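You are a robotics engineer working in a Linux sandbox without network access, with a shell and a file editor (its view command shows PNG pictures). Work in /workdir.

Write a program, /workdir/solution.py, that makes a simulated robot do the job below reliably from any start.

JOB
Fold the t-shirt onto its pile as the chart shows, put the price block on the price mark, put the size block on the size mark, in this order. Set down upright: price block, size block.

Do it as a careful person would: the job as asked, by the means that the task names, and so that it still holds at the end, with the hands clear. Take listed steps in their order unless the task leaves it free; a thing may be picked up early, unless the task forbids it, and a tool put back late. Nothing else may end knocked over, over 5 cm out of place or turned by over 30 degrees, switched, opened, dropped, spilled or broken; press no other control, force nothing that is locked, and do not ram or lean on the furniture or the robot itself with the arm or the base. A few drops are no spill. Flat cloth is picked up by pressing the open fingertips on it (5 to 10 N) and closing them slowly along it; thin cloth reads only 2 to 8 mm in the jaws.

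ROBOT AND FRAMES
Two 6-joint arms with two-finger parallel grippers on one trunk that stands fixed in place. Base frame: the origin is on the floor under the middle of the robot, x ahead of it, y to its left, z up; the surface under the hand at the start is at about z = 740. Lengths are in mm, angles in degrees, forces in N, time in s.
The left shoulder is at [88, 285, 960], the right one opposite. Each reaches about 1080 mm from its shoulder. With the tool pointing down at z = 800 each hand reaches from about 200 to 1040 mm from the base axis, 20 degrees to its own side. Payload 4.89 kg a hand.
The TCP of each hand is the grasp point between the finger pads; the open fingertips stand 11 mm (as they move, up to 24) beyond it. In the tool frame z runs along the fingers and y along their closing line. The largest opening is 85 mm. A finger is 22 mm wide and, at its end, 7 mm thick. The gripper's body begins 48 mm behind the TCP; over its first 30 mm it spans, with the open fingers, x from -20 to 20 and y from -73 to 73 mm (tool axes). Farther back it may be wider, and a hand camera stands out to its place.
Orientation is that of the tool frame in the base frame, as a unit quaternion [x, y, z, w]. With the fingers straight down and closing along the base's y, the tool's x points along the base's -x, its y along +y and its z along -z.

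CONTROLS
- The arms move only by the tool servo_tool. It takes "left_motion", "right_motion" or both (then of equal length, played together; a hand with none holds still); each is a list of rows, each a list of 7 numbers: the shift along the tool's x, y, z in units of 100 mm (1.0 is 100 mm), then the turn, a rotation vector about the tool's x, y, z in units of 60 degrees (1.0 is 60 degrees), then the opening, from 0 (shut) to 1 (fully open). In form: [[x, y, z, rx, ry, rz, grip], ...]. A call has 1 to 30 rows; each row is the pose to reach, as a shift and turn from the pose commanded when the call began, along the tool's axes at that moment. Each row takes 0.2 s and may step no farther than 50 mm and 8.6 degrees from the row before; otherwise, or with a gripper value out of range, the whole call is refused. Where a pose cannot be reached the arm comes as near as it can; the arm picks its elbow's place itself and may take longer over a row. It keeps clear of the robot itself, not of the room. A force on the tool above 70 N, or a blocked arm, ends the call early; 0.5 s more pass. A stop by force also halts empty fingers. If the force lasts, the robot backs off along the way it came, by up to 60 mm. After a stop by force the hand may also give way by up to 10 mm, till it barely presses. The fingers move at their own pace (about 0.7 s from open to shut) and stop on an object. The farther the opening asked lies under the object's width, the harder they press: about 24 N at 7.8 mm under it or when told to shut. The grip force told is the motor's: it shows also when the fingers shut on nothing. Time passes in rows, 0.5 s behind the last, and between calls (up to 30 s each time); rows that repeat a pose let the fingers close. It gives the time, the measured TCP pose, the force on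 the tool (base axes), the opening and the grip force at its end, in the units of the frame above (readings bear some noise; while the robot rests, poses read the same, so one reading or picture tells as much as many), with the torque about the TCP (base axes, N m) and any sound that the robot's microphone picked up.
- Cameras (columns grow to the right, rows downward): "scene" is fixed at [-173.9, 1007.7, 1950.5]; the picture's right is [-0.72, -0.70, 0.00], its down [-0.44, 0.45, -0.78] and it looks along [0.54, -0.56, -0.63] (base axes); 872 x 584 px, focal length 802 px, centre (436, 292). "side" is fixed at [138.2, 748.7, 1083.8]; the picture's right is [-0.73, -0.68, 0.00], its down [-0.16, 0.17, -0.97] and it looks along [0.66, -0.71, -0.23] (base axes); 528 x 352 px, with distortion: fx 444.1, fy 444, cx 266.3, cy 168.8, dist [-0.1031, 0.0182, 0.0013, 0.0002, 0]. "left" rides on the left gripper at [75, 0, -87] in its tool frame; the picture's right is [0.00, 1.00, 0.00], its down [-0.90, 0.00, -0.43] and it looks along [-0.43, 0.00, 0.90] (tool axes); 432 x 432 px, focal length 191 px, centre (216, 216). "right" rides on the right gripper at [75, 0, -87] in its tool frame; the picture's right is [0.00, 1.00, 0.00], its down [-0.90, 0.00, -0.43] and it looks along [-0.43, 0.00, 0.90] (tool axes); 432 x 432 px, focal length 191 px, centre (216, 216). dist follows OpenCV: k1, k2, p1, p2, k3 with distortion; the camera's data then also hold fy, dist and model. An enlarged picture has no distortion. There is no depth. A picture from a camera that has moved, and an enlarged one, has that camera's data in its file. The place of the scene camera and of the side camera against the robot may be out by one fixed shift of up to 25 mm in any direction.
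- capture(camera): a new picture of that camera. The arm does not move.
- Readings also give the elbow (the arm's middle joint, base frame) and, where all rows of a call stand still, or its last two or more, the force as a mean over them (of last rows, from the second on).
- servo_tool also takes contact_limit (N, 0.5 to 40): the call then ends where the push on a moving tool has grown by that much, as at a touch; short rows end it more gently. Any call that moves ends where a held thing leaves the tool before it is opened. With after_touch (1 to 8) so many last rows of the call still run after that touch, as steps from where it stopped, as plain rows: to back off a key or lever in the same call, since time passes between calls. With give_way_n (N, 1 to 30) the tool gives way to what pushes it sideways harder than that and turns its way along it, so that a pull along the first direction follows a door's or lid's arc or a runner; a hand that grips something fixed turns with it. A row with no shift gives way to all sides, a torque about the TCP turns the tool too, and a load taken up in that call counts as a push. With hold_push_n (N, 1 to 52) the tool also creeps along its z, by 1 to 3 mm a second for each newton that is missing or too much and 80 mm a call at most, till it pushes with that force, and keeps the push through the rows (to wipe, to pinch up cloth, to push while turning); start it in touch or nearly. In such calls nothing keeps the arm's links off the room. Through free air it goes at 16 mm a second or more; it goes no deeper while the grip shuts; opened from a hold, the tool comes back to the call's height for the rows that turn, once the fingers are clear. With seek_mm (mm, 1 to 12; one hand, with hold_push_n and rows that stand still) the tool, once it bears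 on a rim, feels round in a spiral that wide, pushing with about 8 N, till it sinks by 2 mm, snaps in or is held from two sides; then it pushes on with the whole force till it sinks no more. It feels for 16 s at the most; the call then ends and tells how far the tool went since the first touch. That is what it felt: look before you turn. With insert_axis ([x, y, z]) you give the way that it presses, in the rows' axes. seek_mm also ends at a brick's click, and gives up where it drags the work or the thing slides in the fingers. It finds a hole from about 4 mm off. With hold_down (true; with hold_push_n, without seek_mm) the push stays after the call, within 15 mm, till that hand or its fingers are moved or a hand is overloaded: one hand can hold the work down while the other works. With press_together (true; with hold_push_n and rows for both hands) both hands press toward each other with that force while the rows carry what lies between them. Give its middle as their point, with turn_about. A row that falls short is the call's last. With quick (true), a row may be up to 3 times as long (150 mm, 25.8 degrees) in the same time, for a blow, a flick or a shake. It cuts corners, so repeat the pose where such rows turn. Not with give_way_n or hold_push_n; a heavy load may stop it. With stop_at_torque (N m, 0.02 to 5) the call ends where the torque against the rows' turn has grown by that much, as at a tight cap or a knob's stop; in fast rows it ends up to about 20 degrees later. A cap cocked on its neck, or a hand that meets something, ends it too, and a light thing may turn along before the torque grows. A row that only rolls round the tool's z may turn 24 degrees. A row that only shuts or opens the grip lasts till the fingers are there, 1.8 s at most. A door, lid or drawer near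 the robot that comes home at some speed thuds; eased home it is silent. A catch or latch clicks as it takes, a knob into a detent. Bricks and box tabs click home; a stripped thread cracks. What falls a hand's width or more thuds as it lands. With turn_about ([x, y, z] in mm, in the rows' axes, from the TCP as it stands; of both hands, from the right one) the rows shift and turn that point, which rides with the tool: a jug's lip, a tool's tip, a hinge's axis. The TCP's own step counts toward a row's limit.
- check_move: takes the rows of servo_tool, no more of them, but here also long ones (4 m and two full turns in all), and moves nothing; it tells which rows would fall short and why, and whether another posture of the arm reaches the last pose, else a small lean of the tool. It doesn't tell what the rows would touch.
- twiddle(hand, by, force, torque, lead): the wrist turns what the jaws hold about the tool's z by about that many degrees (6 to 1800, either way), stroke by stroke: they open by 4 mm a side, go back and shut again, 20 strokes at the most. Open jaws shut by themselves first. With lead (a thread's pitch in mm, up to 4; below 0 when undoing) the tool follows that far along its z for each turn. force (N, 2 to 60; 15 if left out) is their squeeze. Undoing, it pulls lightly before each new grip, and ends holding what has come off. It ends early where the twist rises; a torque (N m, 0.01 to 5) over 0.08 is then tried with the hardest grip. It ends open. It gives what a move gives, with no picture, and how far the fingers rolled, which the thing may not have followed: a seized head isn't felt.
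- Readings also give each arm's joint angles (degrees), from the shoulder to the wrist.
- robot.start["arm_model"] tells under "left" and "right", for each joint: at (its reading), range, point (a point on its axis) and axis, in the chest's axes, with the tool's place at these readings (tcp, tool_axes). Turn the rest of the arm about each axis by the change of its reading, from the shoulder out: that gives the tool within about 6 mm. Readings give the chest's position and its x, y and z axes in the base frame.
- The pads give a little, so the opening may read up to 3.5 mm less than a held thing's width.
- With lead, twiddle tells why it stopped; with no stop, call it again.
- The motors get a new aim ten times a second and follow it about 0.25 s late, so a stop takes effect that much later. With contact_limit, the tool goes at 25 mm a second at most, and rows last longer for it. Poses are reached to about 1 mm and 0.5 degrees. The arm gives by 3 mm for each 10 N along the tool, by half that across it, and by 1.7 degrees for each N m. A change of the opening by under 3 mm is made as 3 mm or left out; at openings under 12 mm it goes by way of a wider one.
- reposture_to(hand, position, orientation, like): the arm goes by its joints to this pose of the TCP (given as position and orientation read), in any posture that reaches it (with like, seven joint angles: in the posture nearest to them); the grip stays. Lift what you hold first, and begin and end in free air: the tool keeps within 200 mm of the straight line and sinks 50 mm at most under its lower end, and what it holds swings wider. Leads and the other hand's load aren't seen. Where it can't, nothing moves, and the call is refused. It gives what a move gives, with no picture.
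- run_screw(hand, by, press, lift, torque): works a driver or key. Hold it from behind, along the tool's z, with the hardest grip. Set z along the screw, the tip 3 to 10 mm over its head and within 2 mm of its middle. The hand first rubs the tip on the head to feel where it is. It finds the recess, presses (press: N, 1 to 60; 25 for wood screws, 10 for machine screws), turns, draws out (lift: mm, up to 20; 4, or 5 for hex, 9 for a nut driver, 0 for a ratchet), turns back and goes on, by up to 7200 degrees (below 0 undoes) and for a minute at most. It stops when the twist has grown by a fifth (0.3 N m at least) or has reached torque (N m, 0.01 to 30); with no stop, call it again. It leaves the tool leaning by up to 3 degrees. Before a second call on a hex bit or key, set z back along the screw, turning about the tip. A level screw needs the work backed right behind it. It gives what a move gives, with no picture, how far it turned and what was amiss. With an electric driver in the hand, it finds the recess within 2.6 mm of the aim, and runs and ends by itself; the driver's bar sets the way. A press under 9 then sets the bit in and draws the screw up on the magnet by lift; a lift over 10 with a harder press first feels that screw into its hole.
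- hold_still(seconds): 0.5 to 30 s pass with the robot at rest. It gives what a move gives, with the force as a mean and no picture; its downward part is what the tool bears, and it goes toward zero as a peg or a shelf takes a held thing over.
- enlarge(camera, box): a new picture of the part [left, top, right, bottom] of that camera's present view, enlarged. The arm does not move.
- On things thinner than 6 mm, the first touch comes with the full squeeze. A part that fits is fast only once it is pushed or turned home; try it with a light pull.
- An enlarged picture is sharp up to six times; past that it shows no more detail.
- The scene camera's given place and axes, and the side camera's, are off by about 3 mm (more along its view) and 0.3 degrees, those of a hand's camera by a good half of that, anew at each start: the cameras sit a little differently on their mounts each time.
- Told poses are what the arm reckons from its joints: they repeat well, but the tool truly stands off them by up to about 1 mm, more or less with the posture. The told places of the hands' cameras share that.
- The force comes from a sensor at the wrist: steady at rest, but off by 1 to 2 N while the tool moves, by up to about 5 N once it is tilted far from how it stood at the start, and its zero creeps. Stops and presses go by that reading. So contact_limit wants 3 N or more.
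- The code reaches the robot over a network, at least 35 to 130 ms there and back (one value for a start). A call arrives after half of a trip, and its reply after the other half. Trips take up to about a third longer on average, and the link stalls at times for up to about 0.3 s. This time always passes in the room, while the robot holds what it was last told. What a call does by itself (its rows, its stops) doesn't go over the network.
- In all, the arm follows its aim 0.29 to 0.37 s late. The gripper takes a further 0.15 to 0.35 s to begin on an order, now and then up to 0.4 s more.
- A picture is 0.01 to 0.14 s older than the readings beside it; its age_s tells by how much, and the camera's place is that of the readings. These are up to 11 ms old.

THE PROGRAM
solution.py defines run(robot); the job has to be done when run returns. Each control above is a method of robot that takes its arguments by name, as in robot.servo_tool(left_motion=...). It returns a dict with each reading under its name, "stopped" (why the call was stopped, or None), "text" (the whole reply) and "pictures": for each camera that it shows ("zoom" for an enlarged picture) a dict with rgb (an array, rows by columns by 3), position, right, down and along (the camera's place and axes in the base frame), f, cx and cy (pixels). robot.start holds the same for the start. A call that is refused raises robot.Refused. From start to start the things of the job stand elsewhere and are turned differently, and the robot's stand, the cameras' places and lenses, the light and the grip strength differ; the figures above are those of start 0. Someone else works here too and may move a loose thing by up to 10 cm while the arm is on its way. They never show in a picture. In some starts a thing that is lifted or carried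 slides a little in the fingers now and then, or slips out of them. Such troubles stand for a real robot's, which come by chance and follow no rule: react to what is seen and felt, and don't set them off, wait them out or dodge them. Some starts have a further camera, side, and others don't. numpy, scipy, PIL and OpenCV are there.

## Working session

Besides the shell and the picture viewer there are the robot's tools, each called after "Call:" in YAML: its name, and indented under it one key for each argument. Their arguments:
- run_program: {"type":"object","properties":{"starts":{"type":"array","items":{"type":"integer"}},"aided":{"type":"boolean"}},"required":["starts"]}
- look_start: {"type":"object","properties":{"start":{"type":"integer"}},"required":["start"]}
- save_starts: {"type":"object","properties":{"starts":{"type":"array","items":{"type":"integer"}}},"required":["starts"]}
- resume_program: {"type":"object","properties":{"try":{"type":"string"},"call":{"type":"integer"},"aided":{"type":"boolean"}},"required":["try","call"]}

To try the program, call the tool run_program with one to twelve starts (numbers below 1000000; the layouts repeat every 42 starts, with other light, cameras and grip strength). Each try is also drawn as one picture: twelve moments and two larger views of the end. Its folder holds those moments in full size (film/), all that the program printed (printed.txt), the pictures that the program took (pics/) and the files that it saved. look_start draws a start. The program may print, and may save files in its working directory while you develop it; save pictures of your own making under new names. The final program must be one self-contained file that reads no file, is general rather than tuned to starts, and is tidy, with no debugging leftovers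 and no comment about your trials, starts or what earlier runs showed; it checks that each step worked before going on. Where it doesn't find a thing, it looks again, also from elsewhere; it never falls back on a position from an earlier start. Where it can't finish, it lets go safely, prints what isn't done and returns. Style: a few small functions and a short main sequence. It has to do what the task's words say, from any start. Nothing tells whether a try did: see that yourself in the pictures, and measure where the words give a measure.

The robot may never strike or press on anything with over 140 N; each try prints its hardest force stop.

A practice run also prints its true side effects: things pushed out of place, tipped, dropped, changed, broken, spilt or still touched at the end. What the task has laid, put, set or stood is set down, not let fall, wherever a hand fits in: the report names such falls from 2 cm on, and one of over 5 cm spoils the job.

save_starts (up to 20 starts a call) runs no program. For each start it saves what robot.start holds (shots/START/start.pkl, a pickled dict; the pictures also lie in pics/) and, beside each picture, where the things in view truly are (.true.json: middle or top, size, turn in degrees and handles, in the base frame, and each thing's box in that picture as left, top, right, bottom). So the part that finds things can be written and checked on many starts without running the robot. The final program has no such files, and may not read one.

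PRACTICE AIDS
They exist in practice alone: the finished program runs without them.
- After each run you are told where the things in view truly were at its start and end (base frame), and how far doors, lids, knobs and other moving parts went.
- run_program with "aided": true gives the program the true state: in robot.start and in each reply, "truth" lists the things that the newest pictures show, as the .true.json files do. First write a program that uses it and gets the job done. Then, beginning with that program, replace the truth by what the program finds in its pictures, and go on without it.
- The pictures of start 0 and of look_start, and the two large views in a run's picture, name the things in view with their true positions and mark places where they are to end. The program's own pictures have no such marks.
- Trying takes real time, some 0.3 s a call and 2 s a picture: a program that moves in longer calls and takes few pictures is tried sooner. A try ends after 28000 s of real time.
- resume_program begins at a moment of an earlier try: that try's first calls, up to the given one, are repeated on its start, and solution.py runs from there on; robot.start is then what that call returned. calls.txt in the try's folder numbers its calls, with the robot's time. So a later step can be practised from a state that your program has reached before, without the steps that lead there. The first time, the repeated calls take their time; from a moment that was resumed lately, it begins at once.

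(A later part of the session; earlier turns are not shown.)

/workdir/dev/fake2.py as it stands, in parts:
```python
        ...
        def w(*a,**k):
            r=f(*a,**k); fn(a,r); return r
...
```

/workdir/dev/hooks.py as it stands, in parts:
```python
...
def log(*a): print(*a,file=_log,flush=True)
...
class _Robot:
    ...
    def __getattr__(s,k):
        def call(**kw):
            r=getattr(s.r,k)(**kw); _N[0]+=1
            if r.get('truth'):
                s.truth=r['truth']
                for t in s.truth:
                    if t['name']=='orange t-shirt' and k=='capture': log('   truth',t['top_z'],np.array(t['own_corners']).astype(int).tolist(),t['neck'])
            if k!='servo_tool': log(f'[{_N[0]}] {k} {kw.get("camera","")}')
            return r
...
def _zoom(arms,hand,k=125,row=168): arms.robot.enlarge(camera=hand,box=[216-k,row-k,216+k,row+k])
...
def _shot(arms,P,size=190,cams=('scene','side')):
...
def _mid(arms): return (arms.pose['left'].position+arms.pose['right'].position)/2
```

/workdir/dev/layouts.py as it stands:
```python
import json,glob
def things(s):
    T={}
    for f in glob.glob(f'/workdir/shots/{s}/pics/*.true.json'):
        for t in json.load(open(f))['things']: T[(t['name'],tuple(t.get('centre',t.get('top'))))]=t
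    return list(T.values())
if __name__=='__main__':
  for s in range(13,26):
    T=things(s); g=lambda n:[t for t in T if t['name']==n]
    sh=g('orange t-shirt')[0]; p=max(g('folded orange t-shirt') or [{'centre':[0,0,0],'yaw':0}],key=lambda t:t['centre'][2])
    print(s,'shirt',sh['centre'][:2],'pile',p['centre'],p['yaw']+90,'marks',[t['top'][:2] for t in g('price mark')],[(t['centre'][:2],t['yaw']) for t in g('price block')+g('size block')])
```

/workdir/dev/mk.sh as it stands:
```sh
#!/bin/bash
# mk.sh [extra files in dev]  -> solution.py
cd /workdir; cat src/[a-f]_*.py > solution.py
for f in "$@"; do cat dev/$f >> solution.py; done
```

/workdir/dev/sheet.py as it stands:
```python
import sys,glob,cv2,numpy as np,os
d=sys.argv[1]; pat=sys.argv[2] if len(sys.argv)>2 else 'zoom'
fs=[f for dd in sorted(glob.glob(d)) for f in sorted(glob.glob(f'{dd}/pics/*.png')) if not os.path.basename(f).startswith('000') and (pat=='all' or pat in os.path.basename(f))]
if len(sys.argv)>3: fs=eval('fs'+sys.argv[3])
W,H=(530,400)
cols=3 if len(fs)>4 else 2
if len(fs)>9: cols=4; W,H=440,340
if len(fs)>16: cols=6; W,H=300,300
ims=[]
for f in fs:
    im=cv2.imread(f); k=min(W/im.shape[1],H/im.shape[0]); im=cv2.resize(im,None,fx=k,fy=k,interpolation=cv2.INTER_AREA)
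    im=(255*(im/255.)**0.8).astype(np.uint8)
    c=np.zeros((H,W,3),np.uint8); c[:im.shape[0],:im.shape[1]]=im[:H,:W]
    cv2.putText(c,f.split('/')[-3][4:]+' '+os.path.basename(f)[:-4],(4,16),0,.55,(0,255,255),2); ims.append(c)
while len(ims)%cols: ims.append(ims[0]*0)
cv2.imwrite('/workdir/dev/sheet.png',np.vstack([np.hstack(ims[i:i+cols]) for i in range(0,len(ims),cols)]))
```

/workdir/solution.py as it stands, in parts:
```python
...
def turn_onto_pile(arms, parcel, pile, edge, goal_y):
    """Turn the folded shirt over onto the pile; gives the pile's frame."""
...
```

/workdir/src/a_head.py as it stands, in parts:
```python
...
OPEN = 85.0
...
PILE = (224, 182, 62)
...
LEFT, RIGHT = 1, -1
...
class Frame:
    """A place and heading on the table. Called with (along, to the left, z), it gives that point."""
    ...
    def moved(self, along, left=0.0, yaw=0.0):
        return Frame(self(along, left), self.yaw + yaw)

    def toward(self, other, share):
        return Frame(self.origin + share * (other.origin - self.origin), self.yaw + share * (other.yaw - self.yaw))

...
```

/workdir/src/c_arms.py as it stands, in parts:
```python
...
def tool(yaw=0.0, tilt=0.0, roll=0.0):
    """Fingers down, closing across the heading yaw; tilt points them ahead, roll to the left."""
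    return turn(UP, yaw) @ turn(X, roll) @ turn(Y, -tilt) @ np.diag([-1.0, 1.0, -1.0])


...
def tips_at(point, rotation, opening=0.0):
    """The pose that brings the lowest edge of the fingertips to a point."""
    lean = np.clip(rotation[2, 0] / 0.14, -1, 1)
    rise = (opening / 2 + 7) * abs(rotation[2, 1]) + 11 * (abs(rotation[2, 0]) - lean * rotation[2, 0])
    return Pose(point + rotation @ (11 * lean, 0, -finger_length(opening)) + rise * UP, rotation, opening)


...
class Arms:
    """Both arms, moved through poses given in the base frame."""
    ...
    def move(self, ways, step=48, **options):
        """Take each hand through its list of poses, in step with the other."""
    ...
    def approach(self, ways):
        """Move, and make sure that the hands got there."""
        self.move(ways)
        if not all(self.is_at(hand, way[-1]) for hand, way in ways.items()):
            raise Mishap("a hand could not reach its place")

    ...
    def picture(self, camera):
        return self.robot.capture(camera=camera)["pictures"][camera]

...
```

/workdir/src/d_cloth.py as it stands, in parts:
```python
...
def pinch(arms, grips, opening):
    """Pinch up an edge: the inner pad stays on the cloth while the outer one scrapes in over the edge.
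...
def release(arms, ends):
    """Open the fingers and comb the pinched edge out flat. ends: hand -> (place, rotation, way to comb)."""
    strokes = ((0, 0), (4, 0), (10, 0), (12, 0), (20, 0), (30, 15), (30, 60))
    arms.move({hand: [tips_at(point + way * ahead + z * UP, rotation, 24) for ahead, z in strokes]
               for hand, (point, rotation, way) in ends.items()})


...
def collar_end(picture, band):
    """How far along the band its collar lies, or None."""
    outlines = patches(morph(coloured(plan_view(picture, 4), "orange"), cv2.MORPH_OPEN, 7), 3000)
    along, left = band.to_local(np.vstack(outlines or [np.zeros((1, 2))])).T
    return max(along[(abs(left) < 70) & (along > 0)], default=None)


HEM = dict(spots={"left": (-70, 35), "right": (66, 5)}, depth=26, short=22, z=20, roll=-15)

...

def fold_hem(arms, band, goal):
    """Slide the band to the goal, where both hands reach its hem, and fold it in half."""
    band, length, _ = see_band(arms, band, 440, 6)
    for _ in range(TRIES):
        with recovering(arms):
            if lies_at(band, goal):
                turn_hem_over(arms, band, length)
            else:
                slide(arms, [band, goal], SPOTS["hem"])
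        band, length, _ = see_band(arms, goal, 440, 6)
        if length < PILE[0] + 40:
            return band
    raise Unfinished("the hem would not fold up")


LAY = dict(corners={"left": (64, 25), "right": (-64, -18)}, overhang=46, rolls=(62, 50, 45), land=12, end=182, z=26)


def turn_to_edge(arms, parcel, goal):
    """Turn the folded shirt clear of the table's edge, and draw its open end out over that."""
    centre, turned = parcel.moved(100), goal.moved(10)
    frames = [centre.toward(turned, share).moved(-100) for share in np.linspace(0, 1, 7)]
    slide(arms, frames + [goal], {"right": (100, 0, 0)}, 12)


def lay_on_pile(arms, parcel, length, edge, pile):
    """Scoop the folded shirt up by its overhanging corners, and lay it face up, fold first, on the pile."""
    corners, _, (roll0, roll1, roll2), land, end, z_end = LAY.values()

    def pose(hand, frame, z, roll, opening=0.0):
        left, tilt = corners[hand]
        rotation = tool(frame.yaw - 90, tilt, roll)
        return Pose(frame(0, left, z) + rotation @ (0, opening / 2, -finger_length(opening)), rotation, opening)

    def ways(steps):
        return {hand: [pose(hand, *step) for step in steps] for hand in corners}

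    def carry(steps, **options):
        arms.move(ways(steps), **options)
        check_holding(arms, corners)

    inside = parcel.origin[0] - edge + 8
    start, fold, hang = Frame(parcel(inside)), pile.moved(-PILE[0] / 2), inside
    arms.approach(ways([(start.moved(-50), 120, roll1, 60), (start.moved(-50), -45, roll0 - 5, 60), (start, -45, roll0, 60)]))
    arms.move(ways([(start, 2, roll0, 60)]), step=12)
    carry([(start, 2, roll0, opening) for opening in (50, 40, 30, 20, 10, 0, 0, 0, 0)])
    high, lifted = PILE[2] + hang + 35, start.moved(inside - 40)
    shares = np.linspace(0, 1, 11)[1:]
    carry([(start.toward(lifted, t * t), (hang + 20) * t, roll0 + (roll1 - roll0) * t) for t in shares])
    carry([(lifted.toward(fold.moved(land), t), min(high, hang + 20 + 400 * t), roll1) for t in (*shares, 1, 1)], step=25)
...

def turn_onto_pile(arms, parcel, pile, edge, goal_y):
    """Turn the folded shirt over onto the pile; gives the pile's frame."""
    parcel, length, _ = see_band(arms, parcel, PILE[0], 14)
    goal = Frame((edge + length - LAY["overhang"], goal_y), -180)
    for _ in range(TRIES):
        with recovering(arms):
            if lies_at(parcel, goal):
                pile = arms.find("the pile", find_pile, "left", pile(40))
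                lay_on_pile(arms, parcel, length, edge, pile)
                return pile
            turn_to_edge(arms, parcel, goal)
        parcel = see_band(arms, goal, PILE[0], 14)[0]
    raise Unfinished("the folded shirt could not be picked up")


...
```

```bash
cd /workdir; python3 - <<'E'
import re
p='src/d_cloth.py'; s=open(p).read()
a=s.index('HEM = dict('); b=s.index('def fold_hem')
s=s[:a]+'''HEM = dict(spots={"left": (-70, 35), "right": (66, 5)}, depth=26, short=56, z=25, roll=-15)


def turn_hem_over(arms, band, length):
    """Bring the hem up to the shoulders, which the lifted hem first draws within the left hand's reach."""
    spots, depth, short, z_end, roll_end = HEM.values()

    def carry(way, rolls):
        arms.move({hand: [tips_at(band(along, left, z), tool(band.yaw + 90, tilt, roll))
                          for (along, z), roll in zip(way, rolls)] for hand, (left, tilt) in spots.items()})

    pinch(arms, {hand: (band(depth, left), band.yaw + 90, tilt, LEFT) for hand, (left, tilt) in spots.items()}, 38)
    collar = band.origin[1] + 375
    top, apex = collar - 290, collar - (length + short) / 2
    carry([(depth + (top - depth) * t, 6 + 224 * np.sin(t * np.pi / 2)) for t in np.linspace(0, 1, 9)[1:]], [0] * 8)
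    carry([(top + (apex - top) * t, 230 - 70 * t * t) for t in np.linspace(0, 1, 6)[1:]], [0] * 5)
    seen = collar_end(arms.picture("right"), band)
    end = (seen if seen is not None and abs(seen - collar) < 70 else collar) - short - depth
    shares = np.linspace(0, 1, 11)[1:]
    carry([(apex + (end - apex) * np.sin(t * np.pi / 2), z_end + (160 - z_end) * np.cos(t * np.pi / 2) * (1 - 0.3 * t))
           for t in shares], roll_end * shares)
    release(arms, {hand: (band(end, left, z_end), tool(band.yaw + 90, tilt, roll_end), band.axes @ X)
                   for hand, (left, tilt) in spots.items()})


'''+s[b:]
a=s.index('LAY = dict('); b=s.index('def turn_to_edge')
s=s[:a]+'LAY = dict(corners={"left": (66, 25), "right": (-66, -18)}, overhang=60, rolls=(62, 50, 45), land=-50, wrap=22, z=28)\n\n\n'+s[b:]
a=s.index('    inside = parcel.origin[0] - edge + 8'); b=s.index('def turn_onto_pile')
s=s[:a]+'''    hang = parcel.origin[0] - edge + 9
    start, fold = Frame(parcel(hang)), pile.moved(-PILE[0] / 2)
    scoop = ((-75, 120, roll1), (-65, -42, roll0 - 5), (-20, -42, roll0), (0, -25, roll0))
    arms.approach(ways([(start.moved(ahead), z, roll, OPEN) for ahead, z, roll in scoop]))
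    arms.move(ways([(start, 7, roll0, OPEN)]), step=12)
    carry([(start, 7, roll0, opening) for opening in (70, 55, 40, 30, 20, 10, 0, 0, 0, 0)])
    high, lifted = PILE[2] + hang + 25, start.moved(hang - 60)
    shares = np.linspace(0, 1, 11)[1:]
    carry([(start.toward(lifted, t * t), 7 + (hang + 13) * t, roll0 + (roll1 - roll0) * t) for t in shares])
    carry([(lifted.toward(fold.moved(land), t), min(high, hang + 20 + 400 * t), roll1) for t in (*shares, 1, 1)], step=25)
    end = hang - 14 - wrap
    carry([(fold.moved(land + (end - land) * np.sin(t * np.pi / 2)),
            PILE[2] + z_end + (hang - z_end - 35) * np.cos(t * np.pi / 2), roll1 + (roll2 - roll1) * t)
           for t in np.linspace(0, 1, 15)])
    away = ((0, 0, 15), (0, 0, 30), (0, 0, 30), (0, 0, 30), (20, 0, 30), (40, 0, 30), (60, 0, 30), (75, 2, 30),
            (80, 30, 30), (50, 90, 30))
    arms.move(ways([(fold.moved(end + ahead), PILE[2] + z_end + z, roll2, opening) for ahead, z, opening in away]))


'''+s[b:]
s=s.replace("(roll0, roll1, roll2), land, end, z_end = LAY","(roll0, roll1, roll2), land, wrap, z_end = LAY")
s=s.replace("if length < PILE[0] + 40:","if length < PILE[0] + 45:")
open(p,'w').write(s)
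E
cat > dev/x6.py <<'E'
_move=Arms.move
def _move2(s,ways,step=48,**o):
    names=[_sys._getframe(i).f_code.co_name for i in(1,2)]
    if 'lay_on_pile' in names and SHOTS:
        n=len(ways['left']); cuts=[0,5,n] if n==15 else [0,n]
        for a,b in zip(cuts,cuts[1:]):
            _move(s,{h:w[a:b] for h,w in ways.items()},step,**o); m=_mid(s)
            if m[0]<660 and m[2]<790:
                if n!=1: _zoom(s,'left',90,230)
            elif n==15: _shot(s,[m[0]-(40 if b==15 else 0),m[1],max(m[2]-110,830)],190,('side',))
    else: _move(s,ways,step,**o)
Arms.move=_move2
SHOTS=1
E
dev/mk.sh; cd dev; python3 fake2.py 3 4 6 10 12 25 19 2>&1 | sed 's/|.*//' | grep -B1 "^  " | head -40; cat fake2.py | head -80
```

```text
start 3 time 176 calls 105 pile [827.0, 129.0] 4.0 edge 587.0 
     approach<lay_on_pile call 70: short {} clear (22, 'fing', 'fing', 13)
     lay_on_pile<turn_onto_pile call 71: short {} clear (22, 'fing', 'fing', 0)
start 4 time 177 calls 105 pile [880.0, 131.0] 4.0 edge 637.0 
     approach<lay_on_pile call 70: short {} clear (22, 'fing', 'fing', 13)
     lay_on_pile<turn_onto_pile call 71: short {} clear (22, 'fing', 'fing', 0)
start 6 time 175 calls 105 pile [860.0, 139.0] 10.0 edge 587.0 
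     approach<lay_on_pile call 70: short {} clear (22, 'fing', 'fing', 13)
     lay_on_pile<turn_onto_pile call 71: short {} clear (22, 'fing', 'fing', 0)
start 10 time 174 calls 105 pile [761.0, 161.0] -3.0 edge 587.0 
     approach<lay_on_pile call 70: short {} clear (22, 'fing', 'fing', 13)
     lay_on_pile<turn_onto_pile call 71: short {} clear (22, 'fing', 'fing', 0)
start 12 time 175 calls 105 pile [795.0, 112.0] 6.0 edge 587.0 
     approach<lay_on_pile call 70: short {} clear (22, 'fing', 'fing', 13)
     lay_on_pile<turn_onto_pile call 71: short {} clear (22, 'fing', 'fing', 0)
start 25 time 169 calls 105 pile [796.0, 1.0] 3.0 edge 587.0 
     approach<lay_on_pile call 70: short {} clear (22, 'fing', 'fing', 13)
     lay_on_pile<turn_onto_pile call 71: short {} clear (22, 'fing', 'fing', 0)
start 19 time 178 calls 105 pile [805.0, 109.0] 0.0 edge 637.0 
     approach<lay_on_pile call 70: short {} clear (22, 'fing', 'fing', 13)
     lay_on_pile<turn_onto_pile call 71: short {} clear (22, 'fing', 'fing', 0)
import sys,glob; sys.path.insert(0,'/workdir/dev')
from fake import Fake
from layouts import things
import fake
src=''.join(open(f).read() for f in sorted(glob.glob('/workdir/src/[a-f]_*.py')))
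EXTRA={13:((848,90,792),-112)}
def trial(n,blocks_only=False):
    g={}; exec(src,g); np=g['np']; Frame=g['Frame']; T=things(n); get=lambda k:[t for t in T if t['name']==k]
    sh=get('orange t-shirt')[0]; c=np.array(sh['own_corners']); hem=(c[0]+c[1])/2; u=np.array(sh['neck'])-hem
    P=get('folded orange t-shirt')
    p=max(P,key=lambda t:t['centre'][2]) if P else dict(centre=EXTRA.get(n,((830,100,0),0))[0],yaw=EXTRA.get(n,(0,-90))[1])
    st=dict(shirt=Frame(hem,np.degrees(np.arctan2(u[1],u[0]))),crease={1:260.,-1:260.},length=446)
    mk=(get('price mark') or [None])[0]; mk=np.array(mk['top']) if mk else np.array(get('size mark')[0]['top'])+[0,95,0]
    marks={'price':Frame(mk),'size':Frame(mk-[0,95,0])}
    B={k:Frame(get(k+' block')[0]['centre'],get(k+' block')[0]['yaw']) if get(k+' block') else Frame(mk+[150,170,0]) for k in marks}
    g['table_edge']=lambda p:mk[0]-62; g['find_pile']=lambda pic:Frame(p['centre'],p['yaw']+90); g['find_mark']=lambda pic,k:marks[k]
    g['find_shirt']=lambda *a:(st['shirt'],st['shirt'].to_base(g['SHIRT'])); g['side_reach']=lambda s,o,side:dict(left=st['crease'][side],right=st['crease'][side]); g['plan_view']=lambda *a:0; g['cloth_outline']=lambda *a:0; g['stands_at']=lambda p,k,pl:B[k] is pl
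    g['find_band']=lambda *a:(st['shirt'],st['length'],183); g['collar_end']=lambda *a:None; g['find_block']=lambda pic,k,m,*a:B[k]
    def wrap(name,fn):
        f=g[name]
        def w(*a,**k):
            r=f(*a,**k); fn(a,r); return r
        g[name]=w
    wrap('slide',lambda a,r:st.update(shirt=a[1][-1])); wrap('turn_side_over',lambda a,r:st['crease'].update({a[3]:91.}))
    wrap('turn_hem_over',lambda a,r:st.update(shirt=a[1].moved(48),length=226))
    f=Fake(n); out=[]
    def placed(a,r):
        k=min(B,key=lambda k:np.linalg.norm(B[k].origin-a[0].origin)); B[k]=a[1]; out.append(f'{k} across {a[2]} off {(a[1].origin-marks[k].origin)[:2].round()} yaw {a[1].yaw} z {r[0].position[2]-775:.0f} legs {len(r)-1}')
    wrap('plan_route',placed)
    g['Arms'].grip_width=lambda s,h:40.
    servo=f.servo_tool
    def sv(**k):
        m=len(f.notes); r=servo(**k); fr=sys._getframe(1); names=[]
        while fr: names.append(fr.f_code.co_name); fr=fr.f_back
        if len(f.notes)>m: f.notes[-1]='<'.join([x for x in names if x not in('play','move','shift','w')][:2])+' '+f.notes[-1].split(' q ')[0]
        return r
    f.servo_tool=sv
    if blocks_only: g['fold_shirt']=lambda a,e,p:p
    g['run'](f)
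    print('start',n,'time',round(f.t),'calls',f.n,'pile',p['centre'][:2],p['yaw']+90,'edge',mk[0]-60,'|',' | '.join(out)); 
    for x in f.notes:
        if 'short {}' not in x or int(x.split('clear (')[1].split(',')[0])<37: print('    ',x)
for a in sys.argv[1:]:
    if a!='-b': trial(int(a),'-b' in sys.argv)
```

```bash
cd /workdir/dev; cat col.py; grep -n "low" fake.py
```

```text
from kin import *
def caps(side,q,w=20):
    P,R,p,a=fk(side,q,True)
    sg=1 if side=='left' else -1
    inn=np.cross(p[4]-p[3],a[4]); 
    w1=p[3]; w2=p[4]; lat=(w2-w1); lat=lat/np.linalg.norm(lat)
    z=R[:,2]; w3=P-242*z; ax5=(w3-w2)/np.linalg.norm(w3-w2)
    el=p[2]; base=np.array([60,420.*sg,960])
    sh=base+lat*138; el2=el+lat*131
    C={'upper':(sh,el2,55),'elbow':(el-lat*20,el2+lat*10,58),'fore':(el,w1,42),'w1':(w1-lat*20,w2,42),'w2':(w2-ax5*20,w3,42),'w3':(w3-z*20,P-z*90,42),
       'grip':(P-z*65+R[:,1]*(25+w/4),P-z*65-R[:,1]*(25+w/4),22),'fing':(P-z*50,P+z*12,12+w/2),'cam':(P-z*120+R[:,0]*30,P-z*95+R[:,0]*80,22)}
    return C
def segd(p1,q1,p2,q2):
    t=np.linspace(0,1,25)[:,None]; X=p1+(q1-p1)*t; d=q2-p2
    s=np.clip((X-p2)@d/(d@d),0,1)[:,None]
    return np.linalg.norm(X-p2-s*d,axis=1).min()
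def clear(ql,qr,wl=20,wr=20):
    A=caps('left',ql,wl);B=caps('right',qr,wr)
    return min((round(segd(a[0],a[1],b[0],b[1])-a[2]-b[2]),ka,kb) for ka,a in A.items() for kb,b in B.items())
def pair(Pl,Rl,Pr,Rr):
    ql,el=ik('left',np.array(Pl,float),Rl);qr,er=ik('right',np.array(Pr,float),Rr)
    return round(el),round(er),clear(ql,qr),ql.round(),qr.round()
if __name__=='__main__':
    print(pair([599.9,-35.8,896.8],ori(1),[849.3,-69.3,887.5],ori(1,22,1)))
    print(pair([609.9,-75,861],ori(-65,15,-90),[858.5,-63.9,868.7],ori(1,22,1)))
20:    def low(s,h): return s.P[h][2]+s.R[h][2,2]*ext(s.w[h])-11*abs(s.R[h][2,0])-(s.w[h]/2+7)*abs(s.R[h][2,1])
34:                if kw.get('hold_push_n') or (kw.get('contact_limit') and s.low(h)<742):
35:                    s.P[h]+=s.R[h][:,2]*(s.low(h)-742)/max(.3,-s.R[h][2,2]); s.F[h]=[0,0,7]
40:                    if nm!='fing' and any(p[2]-rad<745 and p[0]>600-rad for p in(a,b)): short[h+' '+nm]='low'
```

```bash
cd /workdir; cat > dev/x7.py <<'E'
def run(robot):
    arms=Arms(_Robot(robot))
    turn_onto_pile(arms,Frame((710,-120),-90),Frame((820,130)),587,-150)
    log('wall',round(_time.time()-_T0))
E
dev/mk.sh hooks.py x6.py x7.py; python3 -c "import ast;ast.parse(open('solution.py').read())"
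```

```text
(no output)
```

Call:
resume_program:
  try: "024_start12"
  call: 68
  aided: true

```text
start 12: the program ran to its end; ended at 179 s after 37 calls; force stops 0; side effects: none; picture: runs/029_start12/film.png
truly, at the start (base frame, mm): orange t-shirt middle [840.0, -269.0, 742.0], its own corners (two of the hem, then the upper outer ends) [[620.0, -451.0, 742.0], [598.0, -119.0, 742.0], [938.0, -9.0, 743.0], [972.0, -513.0, 743.0]], the middle of its top edge [1042.0, -255.0, 742.0], 100% lying open; price block middle [767.0, 283.0, 757.0], turned -113.0 degrees; price mark top [647.0, 190.0, 740.0], turned -90.0 degrees; size block middle [885.0, 335.0, 757.0], turned -173.0 degrees; size mark top [647.0, 95.0, 740.0], turned -90.0 degrees; folded orange t-shirt middle [795.0, 112.0, 792.0], turned -84.0 degrees; folded orange t-shirt middle [808.0, 116.0, 771.0], turned -83.0 degrees; folded orange t-shirt middle [801.0, 119.0, 750.0], turned -86.0 degrees
truly, at the end (base frame, mm): orange t-shirt middle [843.0, 123.0, 809.0], its own corners (two of the hem, then the upper outer ends) [[940.0, 162.0, 750.0], [945.0, 96.0, 762.0], [834.0, 178.0, 818.0], [865.0, 72.0, 812.0]], the middle of its top edge [929.0, 126.0, 783.0], 24% lying open; price block middle [767.0, 283.0, 757.0], turned -113.0 degrees; price mark top [647.0, 190.0, 740.0], turned -90.0 degrees; size block middle [885.0, 335.0, 757.0], turned -173.0 degrees; size mark top [647.0, 95.0, 740.0], turned -90.0 degrees; folded orange t-shirt middle [795.0, 112.0, 792.0], turned -84.0 degrees; folded orange t-shirt middle [808.0, 116.0, 771.0], turned -83.0 degrees; folded orange t-shirt middle [801.0, 119.0, 750.0], turned -86.0 degrees
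```

```bash
cd /workdir; python3 dev/sheet.py 'runs/029*' zoom '[2:-1]'; sed -n '/^\[9\]/,/^\[30\]/p' runs/029*/log.txt | cut -c1-200
```

```text
[9] capture right
  > find_band (F(747,-145,-178.7) 206.7 179.5)
[10] enlarge right
[11] make_way<look t=138 | r [ 599 -521  999] e[-1.  -0.7 -0.6] F[ 0.1  0.5 -0.2] w85.2 f0.0 
[12] make_way<look t=140 | l [ 801  148 1070] e[-0.2  0.7  0. ] F[ 0.3 -0.7 -0.3] w85.2 f0.0 
   truth 775.0 [[540, -107, 714], [549, -192, 709], [641, -92, 750], [621, -192, 753]] [561.0, -154.0, 709.0]
[13] capture left
  > find_pile F(795,114,6.3)
[14] approach<lay_on_pile t=145 | l [590 -79 759] e[ 0.9 -1.1  1.6] F[ 2.5 -0.7  1.8] w85.2 f0.1 | r [ 589 -217  758] e[0.7 1.1 0.3] F[1.1 3.1 1.3] w85.2 f0.4 
[15] enlarge left
[16] lay_on_pile<turn_onto_pile t=146 | l [589 -78 789] e[-0.4  0.3 -0.1] F[ 3.1 -1.2  1.5] w85.2 f0.0 | r [ 590 -217  790] e[0.9 1.  0.5] F[1.2 2.9 1.1] w85.2 f0.8 
[17] carry<lay_on_pile t=149 | l [558 -72 758] e[-0.6  0.1  0.7] F[ 3.2 -1.   4.7] w8.7 f20.8 | r [ 558 -221  758] e[0.4 0.8 0.8] F[1.9 3.  4.5] w8.4 f20.9 
[18] enlarge left
[19] carry<lay_on_pile t=152 | l [670 -72 943] e[ 0.   0.1 -0.2] F[ 2.1 -2.   0.8] w8.4 f20.8 | r [ 669 -222  944] e[-0.1  0.1  0.7] F[0.4 2.9 0.5] w8.1 f20.7 
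[20] carry<lay_on_pile t=156 | l [ 610  170 1010] e[ 0.6 -0.1  0.1] F[ 2.7 -2.2  1.6] w8.4 f20.7 | r [ 625   21 1011] e[0.1 0.3 0.5] F[1.1 2.4 1.4] w8.1 f21.1 
[21] carry<lay_on_pile t=157 | l [689 178 940] e[ 0.6 -0.2 -0.1] F[ 2.1 -1.2  1.1] w8.4 f20.6 | r [704  30 942] e[ 0.3 -0.1  1.1] F[0.7 3.1 1. ] w8.1 f20.6 
   truth 961.0 [[674, 161, 926], [692, 51, 928], [698, 160, 870], [732, 58, 885]] [705.0, 99.0, 920.0]
[22] capture side
[23] enlarge side
[24] carry<lay_on_pile t=160 | l [793 190 845] e[ 0.6 -0.4 -0.2] F[ 1.9 -2.2  3.2] w8.4 f20.5 | r [809  42 848] e[1.  0.5 1.6] F[1.2 2.4 2.6] w8.1 f20.8 
[25] enlarge side
[26] lay_on_pile<turn_onto_pile t=163 | l [854 195 945] e[ 0.7 -1.2 -0.4] F[ 1.8 -1.6  1.5] w30.4 f0.0 | r [868  49 946] e[-0.1  0.6 -0.3] F[0.9 2.6 1.1] w30.1 f0.1 
[27] make_way<look t=167 | r [ 601 -520 1002] e[1.1 0.  2. ] F[ 0.4  0.1 -0.3] w85.2 f0.0 
[28] make_way<look t=170 | l [ 798  137 1099] e[-0.  -0.8 -0.7] F[ 0.6 -0.7 -0.7] w85.2 f0.1 
   truth 835.0 [[940, 162, 750], [945, 96, 762], [834, 178, 818], [865, 72, 812]] [929.0, 126.0, 783.0]
[29] capture left
  > find_band (F(690,103,8.0) 248.8 116.5)
  pile fold end F(684,101,6.3)
[30] g<run t=173 | l [725 258 957] e[ 0.8 -0.4 -0.1] F[ 1.4 -0.9  0.4] w85.2 f0.0 
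```

View /workdir/dev/sheet.png

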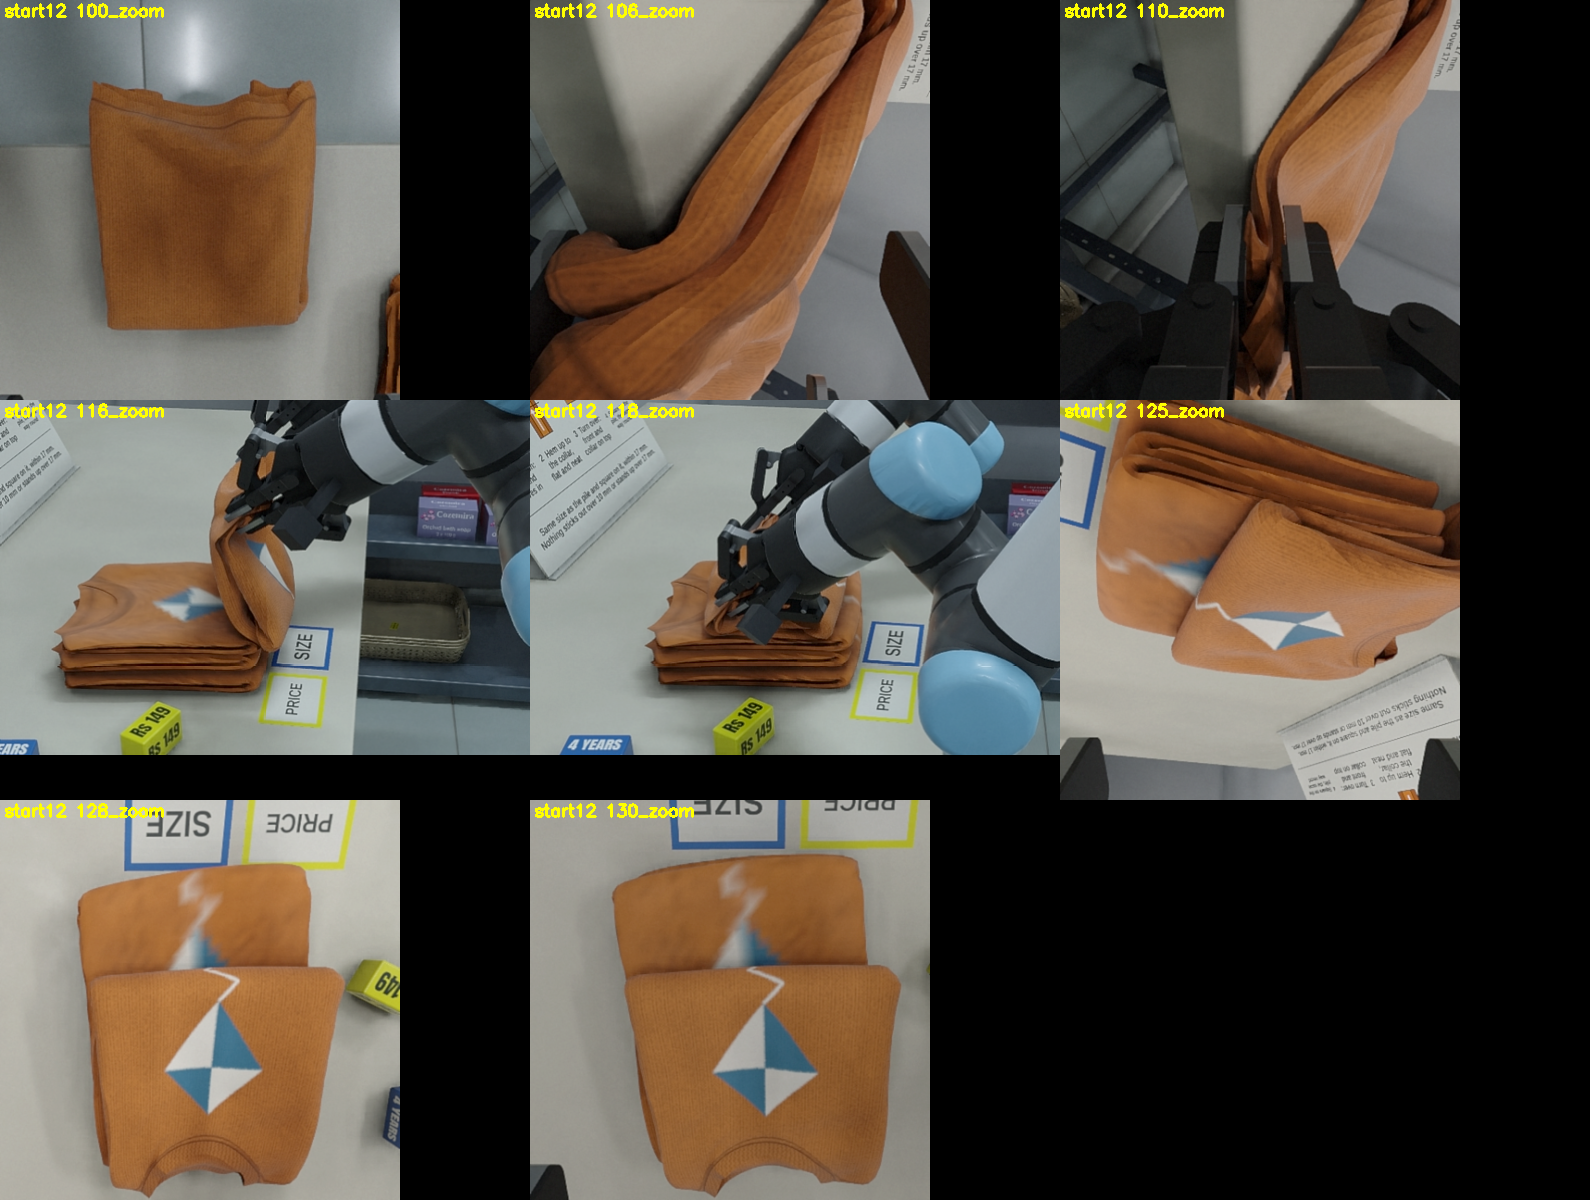

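```bash
cd /workdir; python3 - <<'E'
p='src/d_cloth.py'; s=open(p).read()
a=s.index('    away = ((0, 0, 15)'); b=s.index('    arms.move(ways([(fold.moved(end + ahead)')
s=s[:a]+'''    away = ((0, 0, 20), (0, 0, 40), (0, 0, 60), (0, 0, OPEN), (0, 0, OPEN), (0, 0, OPEN), (15, 2, OPEN), (30, 8, OPEN),
            (40, 30, OPEN), (30, 90, OPEN))
'''+s[b:]
open(p,'w').write(s)
E
cat > dev/x6.py <<'E'
_move=Arms.move
def _move2(s,ways,step=48,**o):
    names=[_sys._getframe(i).f_code.co_name for i in(1,2)]
    if 'lay_on_pile' in names and SHOTS:
        n=len(ways['left']); last=n==10 and ways['left'][-1].opening>0; cuts=[0,6,7,8,9,10] if last else [0,n]
        for a,b in zip(cuts,cuts[1:]):
            _move(s,{h:w[a:b] for h,w in ways.items()},step,**o); m=_mid(s)
            if n==15: _M[:]=[m[0],m[1],840]
            if n==15 or last: _shot(s,_M,150,('side',)); _zoom(s,'left',110,230)
    else: _move(s,ways,step,**o)
Arms.move=_move2
SHOTS=1; _M=[]
E
sed -i "s/if t\['name'\]=='orange t-shirt' and k=='capture'/if t['name']=='orange t-shirt' and (k=='capture' or kw.get('camera')=='side')/" dev/hooks.py
dev/mk.sh hooks.py x6.py x7.py
```

```text
(no output)
```

Call:
resume_program:
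  try: "024_start12"
  call: 68
  aided: true

```text
start 12: the program ran to its end; ended at 182 s after 48 calls; force stops 0; side effects: none; picture: runs/030_start12/film.png
truly, at the start (base frame, mm): orange t-shirt middle [840.0, -269.0, 742.0], its own corners (two of the hem, then the upper outer ends) [[620.0, -451.0, 742.0], [598.0, -119.0, 742.0], [938.0, -9.0, 743.0], [972.0, -513.0, 743.0]], the middle of its top edge [1042.0, -255.0, 742.0], 100% lying open; price block middle [767.0, 283.0, 757.0], turned -113.0 degrees; price mark top [647.0, 190.0, 740.0], turned -90.0 degrees; size block middle [885.0, 335.0, 757.0], turned -173.0 degrees; size mark top [647.0, 95.0, 740.0], turned -90.0 degrees; folded orange t-shirt middle [795.0, 112.0, 792.0], turned -84.0 degrees; folded orange t-shirt middle [808.0, 116.0, 771.0], turned -83.0 degrees; folded orange t-shirt middle [801.0, 119.0, 750.0], turned -86.0 degrees
truly, at the end (base frame, mm): orange t-shirt middle [794.0, 117.0, 813.0], its own corners (two of the hem, then the upper outer ends) [[919.0, 170.0, 813.0], [921.0, 91.0, 815.0], [779.0, 172.0, 819.0], [815.0, 67.0, 812.0]], the middle of its top edge [890.0, 121.0, 808.0], 28% lying open; price block middle [767.0, 283.0, 757.0], turned -113.0 degrees; price mark top [647.0, 190.0, 740.0], turned -90.0 degrees; size block middle [885.0, 335.0, 757.0], turned -173.0 degrees; size mark top [647.0, 95.0, 740.0], turned -90.0 degrees; folded orange t-shirt middle [795.0, 112.0, 792.0], turned -84.0 degrees; folded orange t-shirt middle [808.0, 116.0, 771.0], turned -83.0 degrees; folded orange t-shirt middle [801.0, 119.0, 750.0], turned -86.0 degrees
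```

```bash
cd /workdir; python3 dev/sheet.py 'runs/030*' zoom '[3:-1]'; sed -n '/^\[21\]/,/^\[50\]/p' runs/030*/log.txt | grep -v enlarge | cut -c1-150
```

```text
[23] lay_on_pile<turn_onto_pile t=161 | l [830 190 867] e[-0.7  0.8  0.3] F[ 1.6 -1.8  1.5] w85.2 f0.0 | r [846  50 866] e[-0.1  0.3 -1. ] F[0.5 2.5 1
   truth 836.0 [[919, 170, 813], [921, 91, 815], [779, 172, 818], [815, 67, 812]] [890.0, 120.0, 808.0]
[26] lay_on_pile<turn_onto_pile t=162 | l [845 191 870] e[-0.6  0.7  0.8] F[ 1.9 -1.5  1.5] w85.2 f0.0 | r [860  51 869] e[-0.6 -0.3 -0.8] F[0.6 2.5 1
   truth 836.0 [[919, 170, 813], [921, 91, 815], [779, 172, 819], [815, 67, 812]] [890.0, 121.0, 808.0]
[29] lay_on_pile<turn_onto_pile t=164 | l [860 193 875] e[-1.1  0.7 -0.1] F[ 1.9 -1.1  0.8] w85.2 f0.2 | r [875  53 874] e[-0.6 -0.  -1.7] F[0.5 2.4 0
   truth 836.0 [[919, 170, 813], [921, 91, 815], [779, 172, 819], [815, 67, 812]] [890.0, 121.0, 808.0]
[32] lay_on_pile<turn_onto_pile t=164 | l [870 194 897] e[-1.   0.9 -0.1] F[ 2.  -1.1  1.7] w85.2 f0.1 | r [886  54 898] e[0.5 0.3 0. ] F[0.6 2.2 0.9]
   truth 836.0 [[919, 170, 813], [921, 91, 815], [779, 172, 819], [815, 67, 812]] [890.0, 121.0, 808.0]
[35] lay_on_pile<turn_onto_pile t=166 | l [859 193 957] e[-1.2  0.9  0.3] F[ 2.  -2.3  1. ] w85.2 f0.0 | r [875  53 958] e[-0.1  0.4  0.3] F[1.  2.7 0
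   truth 836.0 [[919, 170, 813], [921, 91, 815], [779, 172, 819], [815, 67, 812]] [890.0, 121.0, 808.0]
[38] make_way<look t=170 | r [ 598 -519  999] e[-2.2  1.1 -0.7] F[ 0.3  0.2 -0.1] w84.9 f0.0 
[39] make_way<look t=173 | l [ 798  138 1100] e[0.4 0.1 0.1] F[ 0.3 -0.5 -0.4] w85.2 f0.1 
   truth 836.0 [[919, 170, 813], [921, 91, 815], [779, 172, 819], [815, 67, 812]] [890.0, 121.0, 808.0]
[40] capture left
  > find_band (F(690,111,4.2) 228.2 142.2)
  pile fold end F(684,102,6.2)
[41] g<run t=176 | l [724 258 957] e[ 0.3 -0.2  0.1] F[ 1.5 -1.6  0.9] w85.2 f0.1 
[43] make_way<g t=179 | l [ 809   40 1090] e[-1.1  0.6 -0.4] F[ 0.  -0.4  0.4] w85.2 f0.1 
[45] make_way<g t=180 | l [ 741  114 1090] e[ 0.5  0.4 -0.2] F[ 0.  -0.9  0.6] w85.2 f0.1 
[47] make_way<g t=182 | l [ 810  189 1090] e[-0.2  0.3  0.2] F[ 0.3 -0.3  0.9] w85.2 f0.0 
wall 186
```

View /workdir/dev/sheet.png

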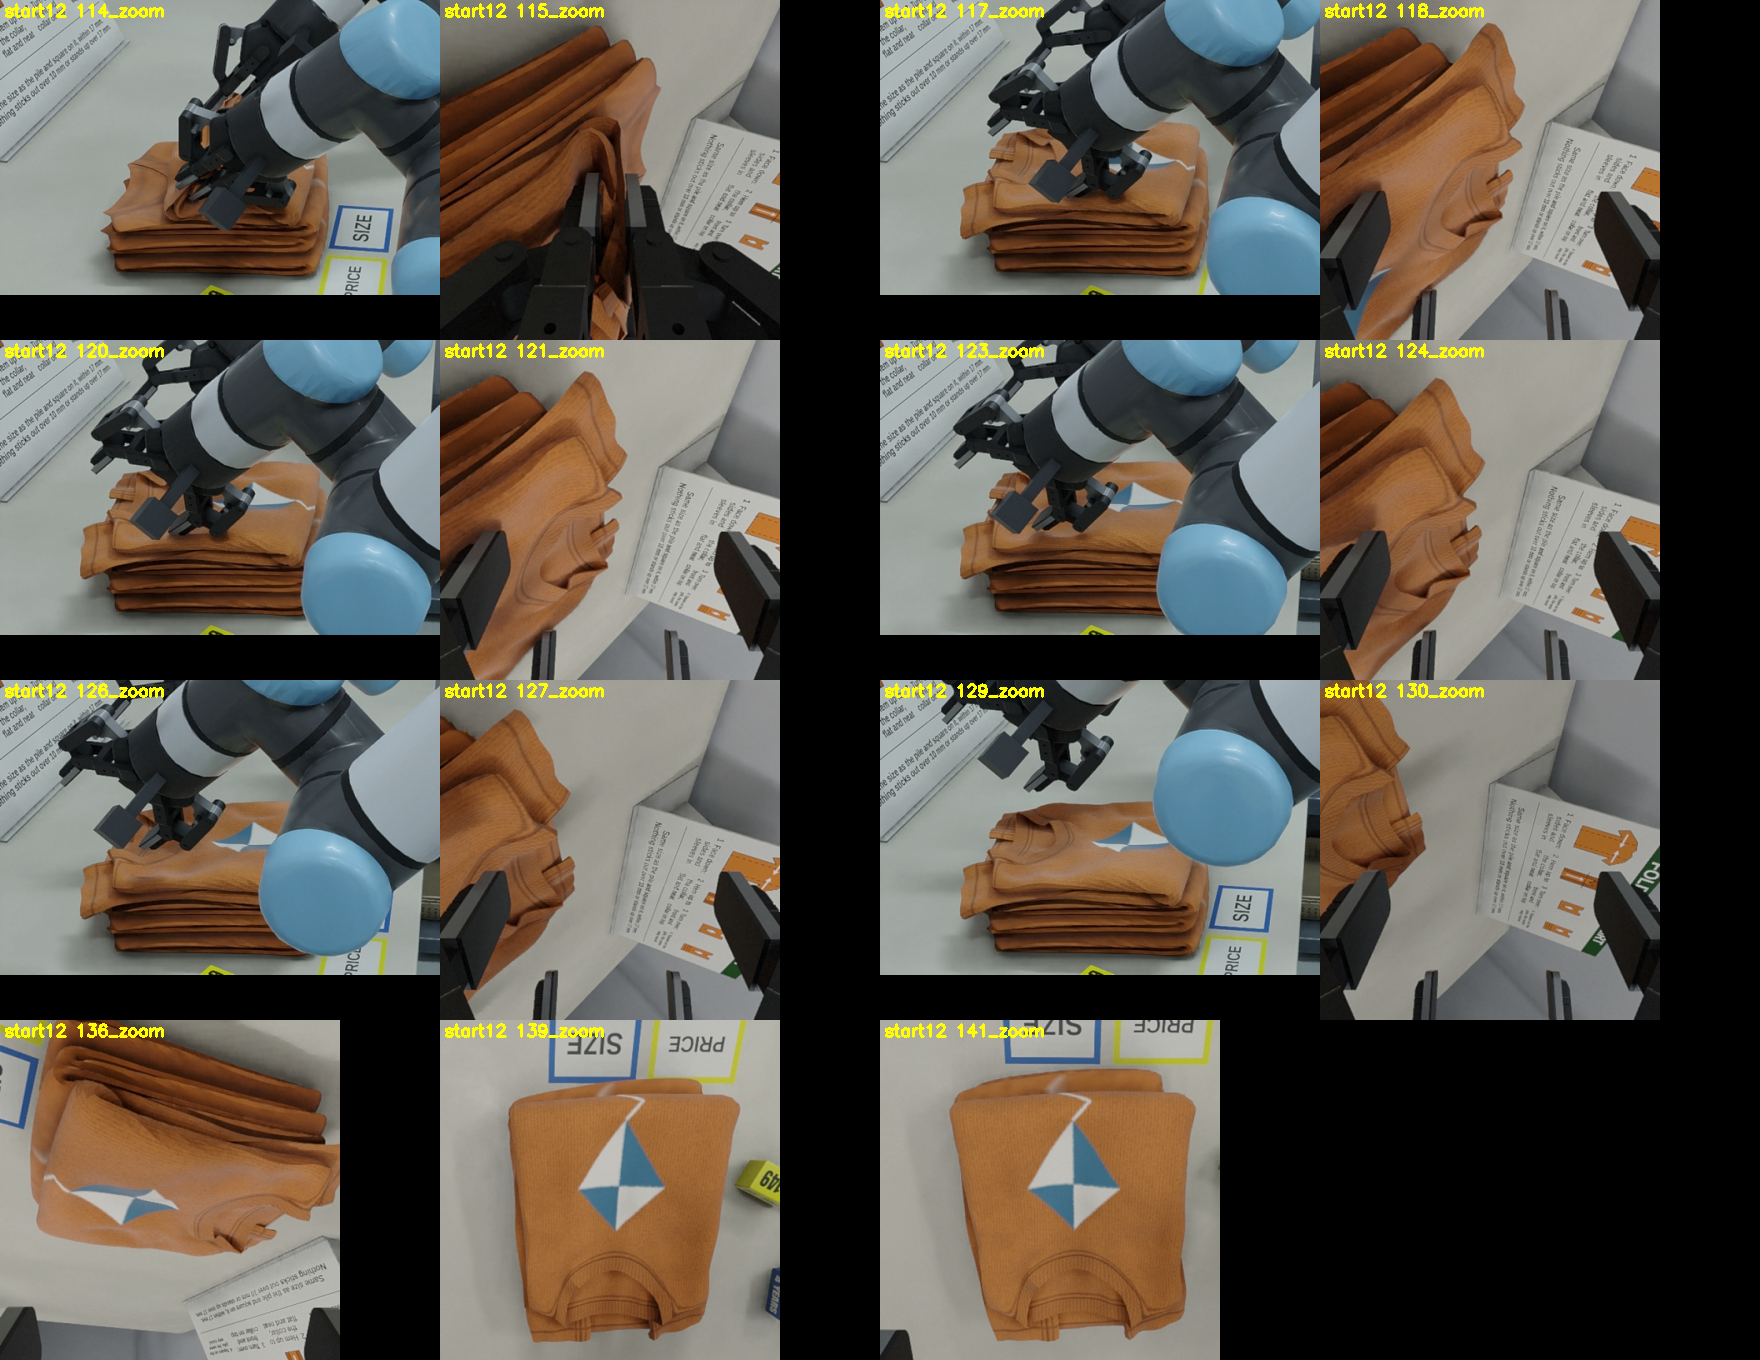

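```bash
cd /workdir; python3 - <<'E'
p='src/d_cloth.py'; s=open(p).read()
a=s.index('    away = ((0, 0, 20)'); b=s.index('    arms.move(ways([(fold.moved(end + ahead)')
s=s[:a]+'''    away = ((0, 0, 20), (0, 0, 40), (0, 0, 60), (0, 0, OPEN), (0, 0, OPEN), (0, 0, OPEN), (12, 6, OPEN), (20, 30, OPEN),
            (0, 90, OPEN))
'''+s[b:]
s=s.replace('wrap=22','wrap=28').replace("(-65, -42, roll0 - 5), (-20, -42, roll0), (0, -25, roll0)","(-65, -48, roll0 - 5), (-24, -46, roll0), (0, -25, roll0)")
open(p,'w').write(s)
E
cat > dev/x6.py <<'E'
_move=Arms.move
def _move2(s,ways,step=48,**o):
    names=[_sys._getframe(i).f_code.co_name for i in(1,2)]
    _move(s,ways,step,**o)
    if 'lay_on_pile' in names and len(ways['left'])==1:
        _zoom(s,'left',110,230); _zoom(s,'right',110,230)
Arms.move=_move2
E
dev/mk.sh hooks.py x6.py
```

```text
(no output)
```

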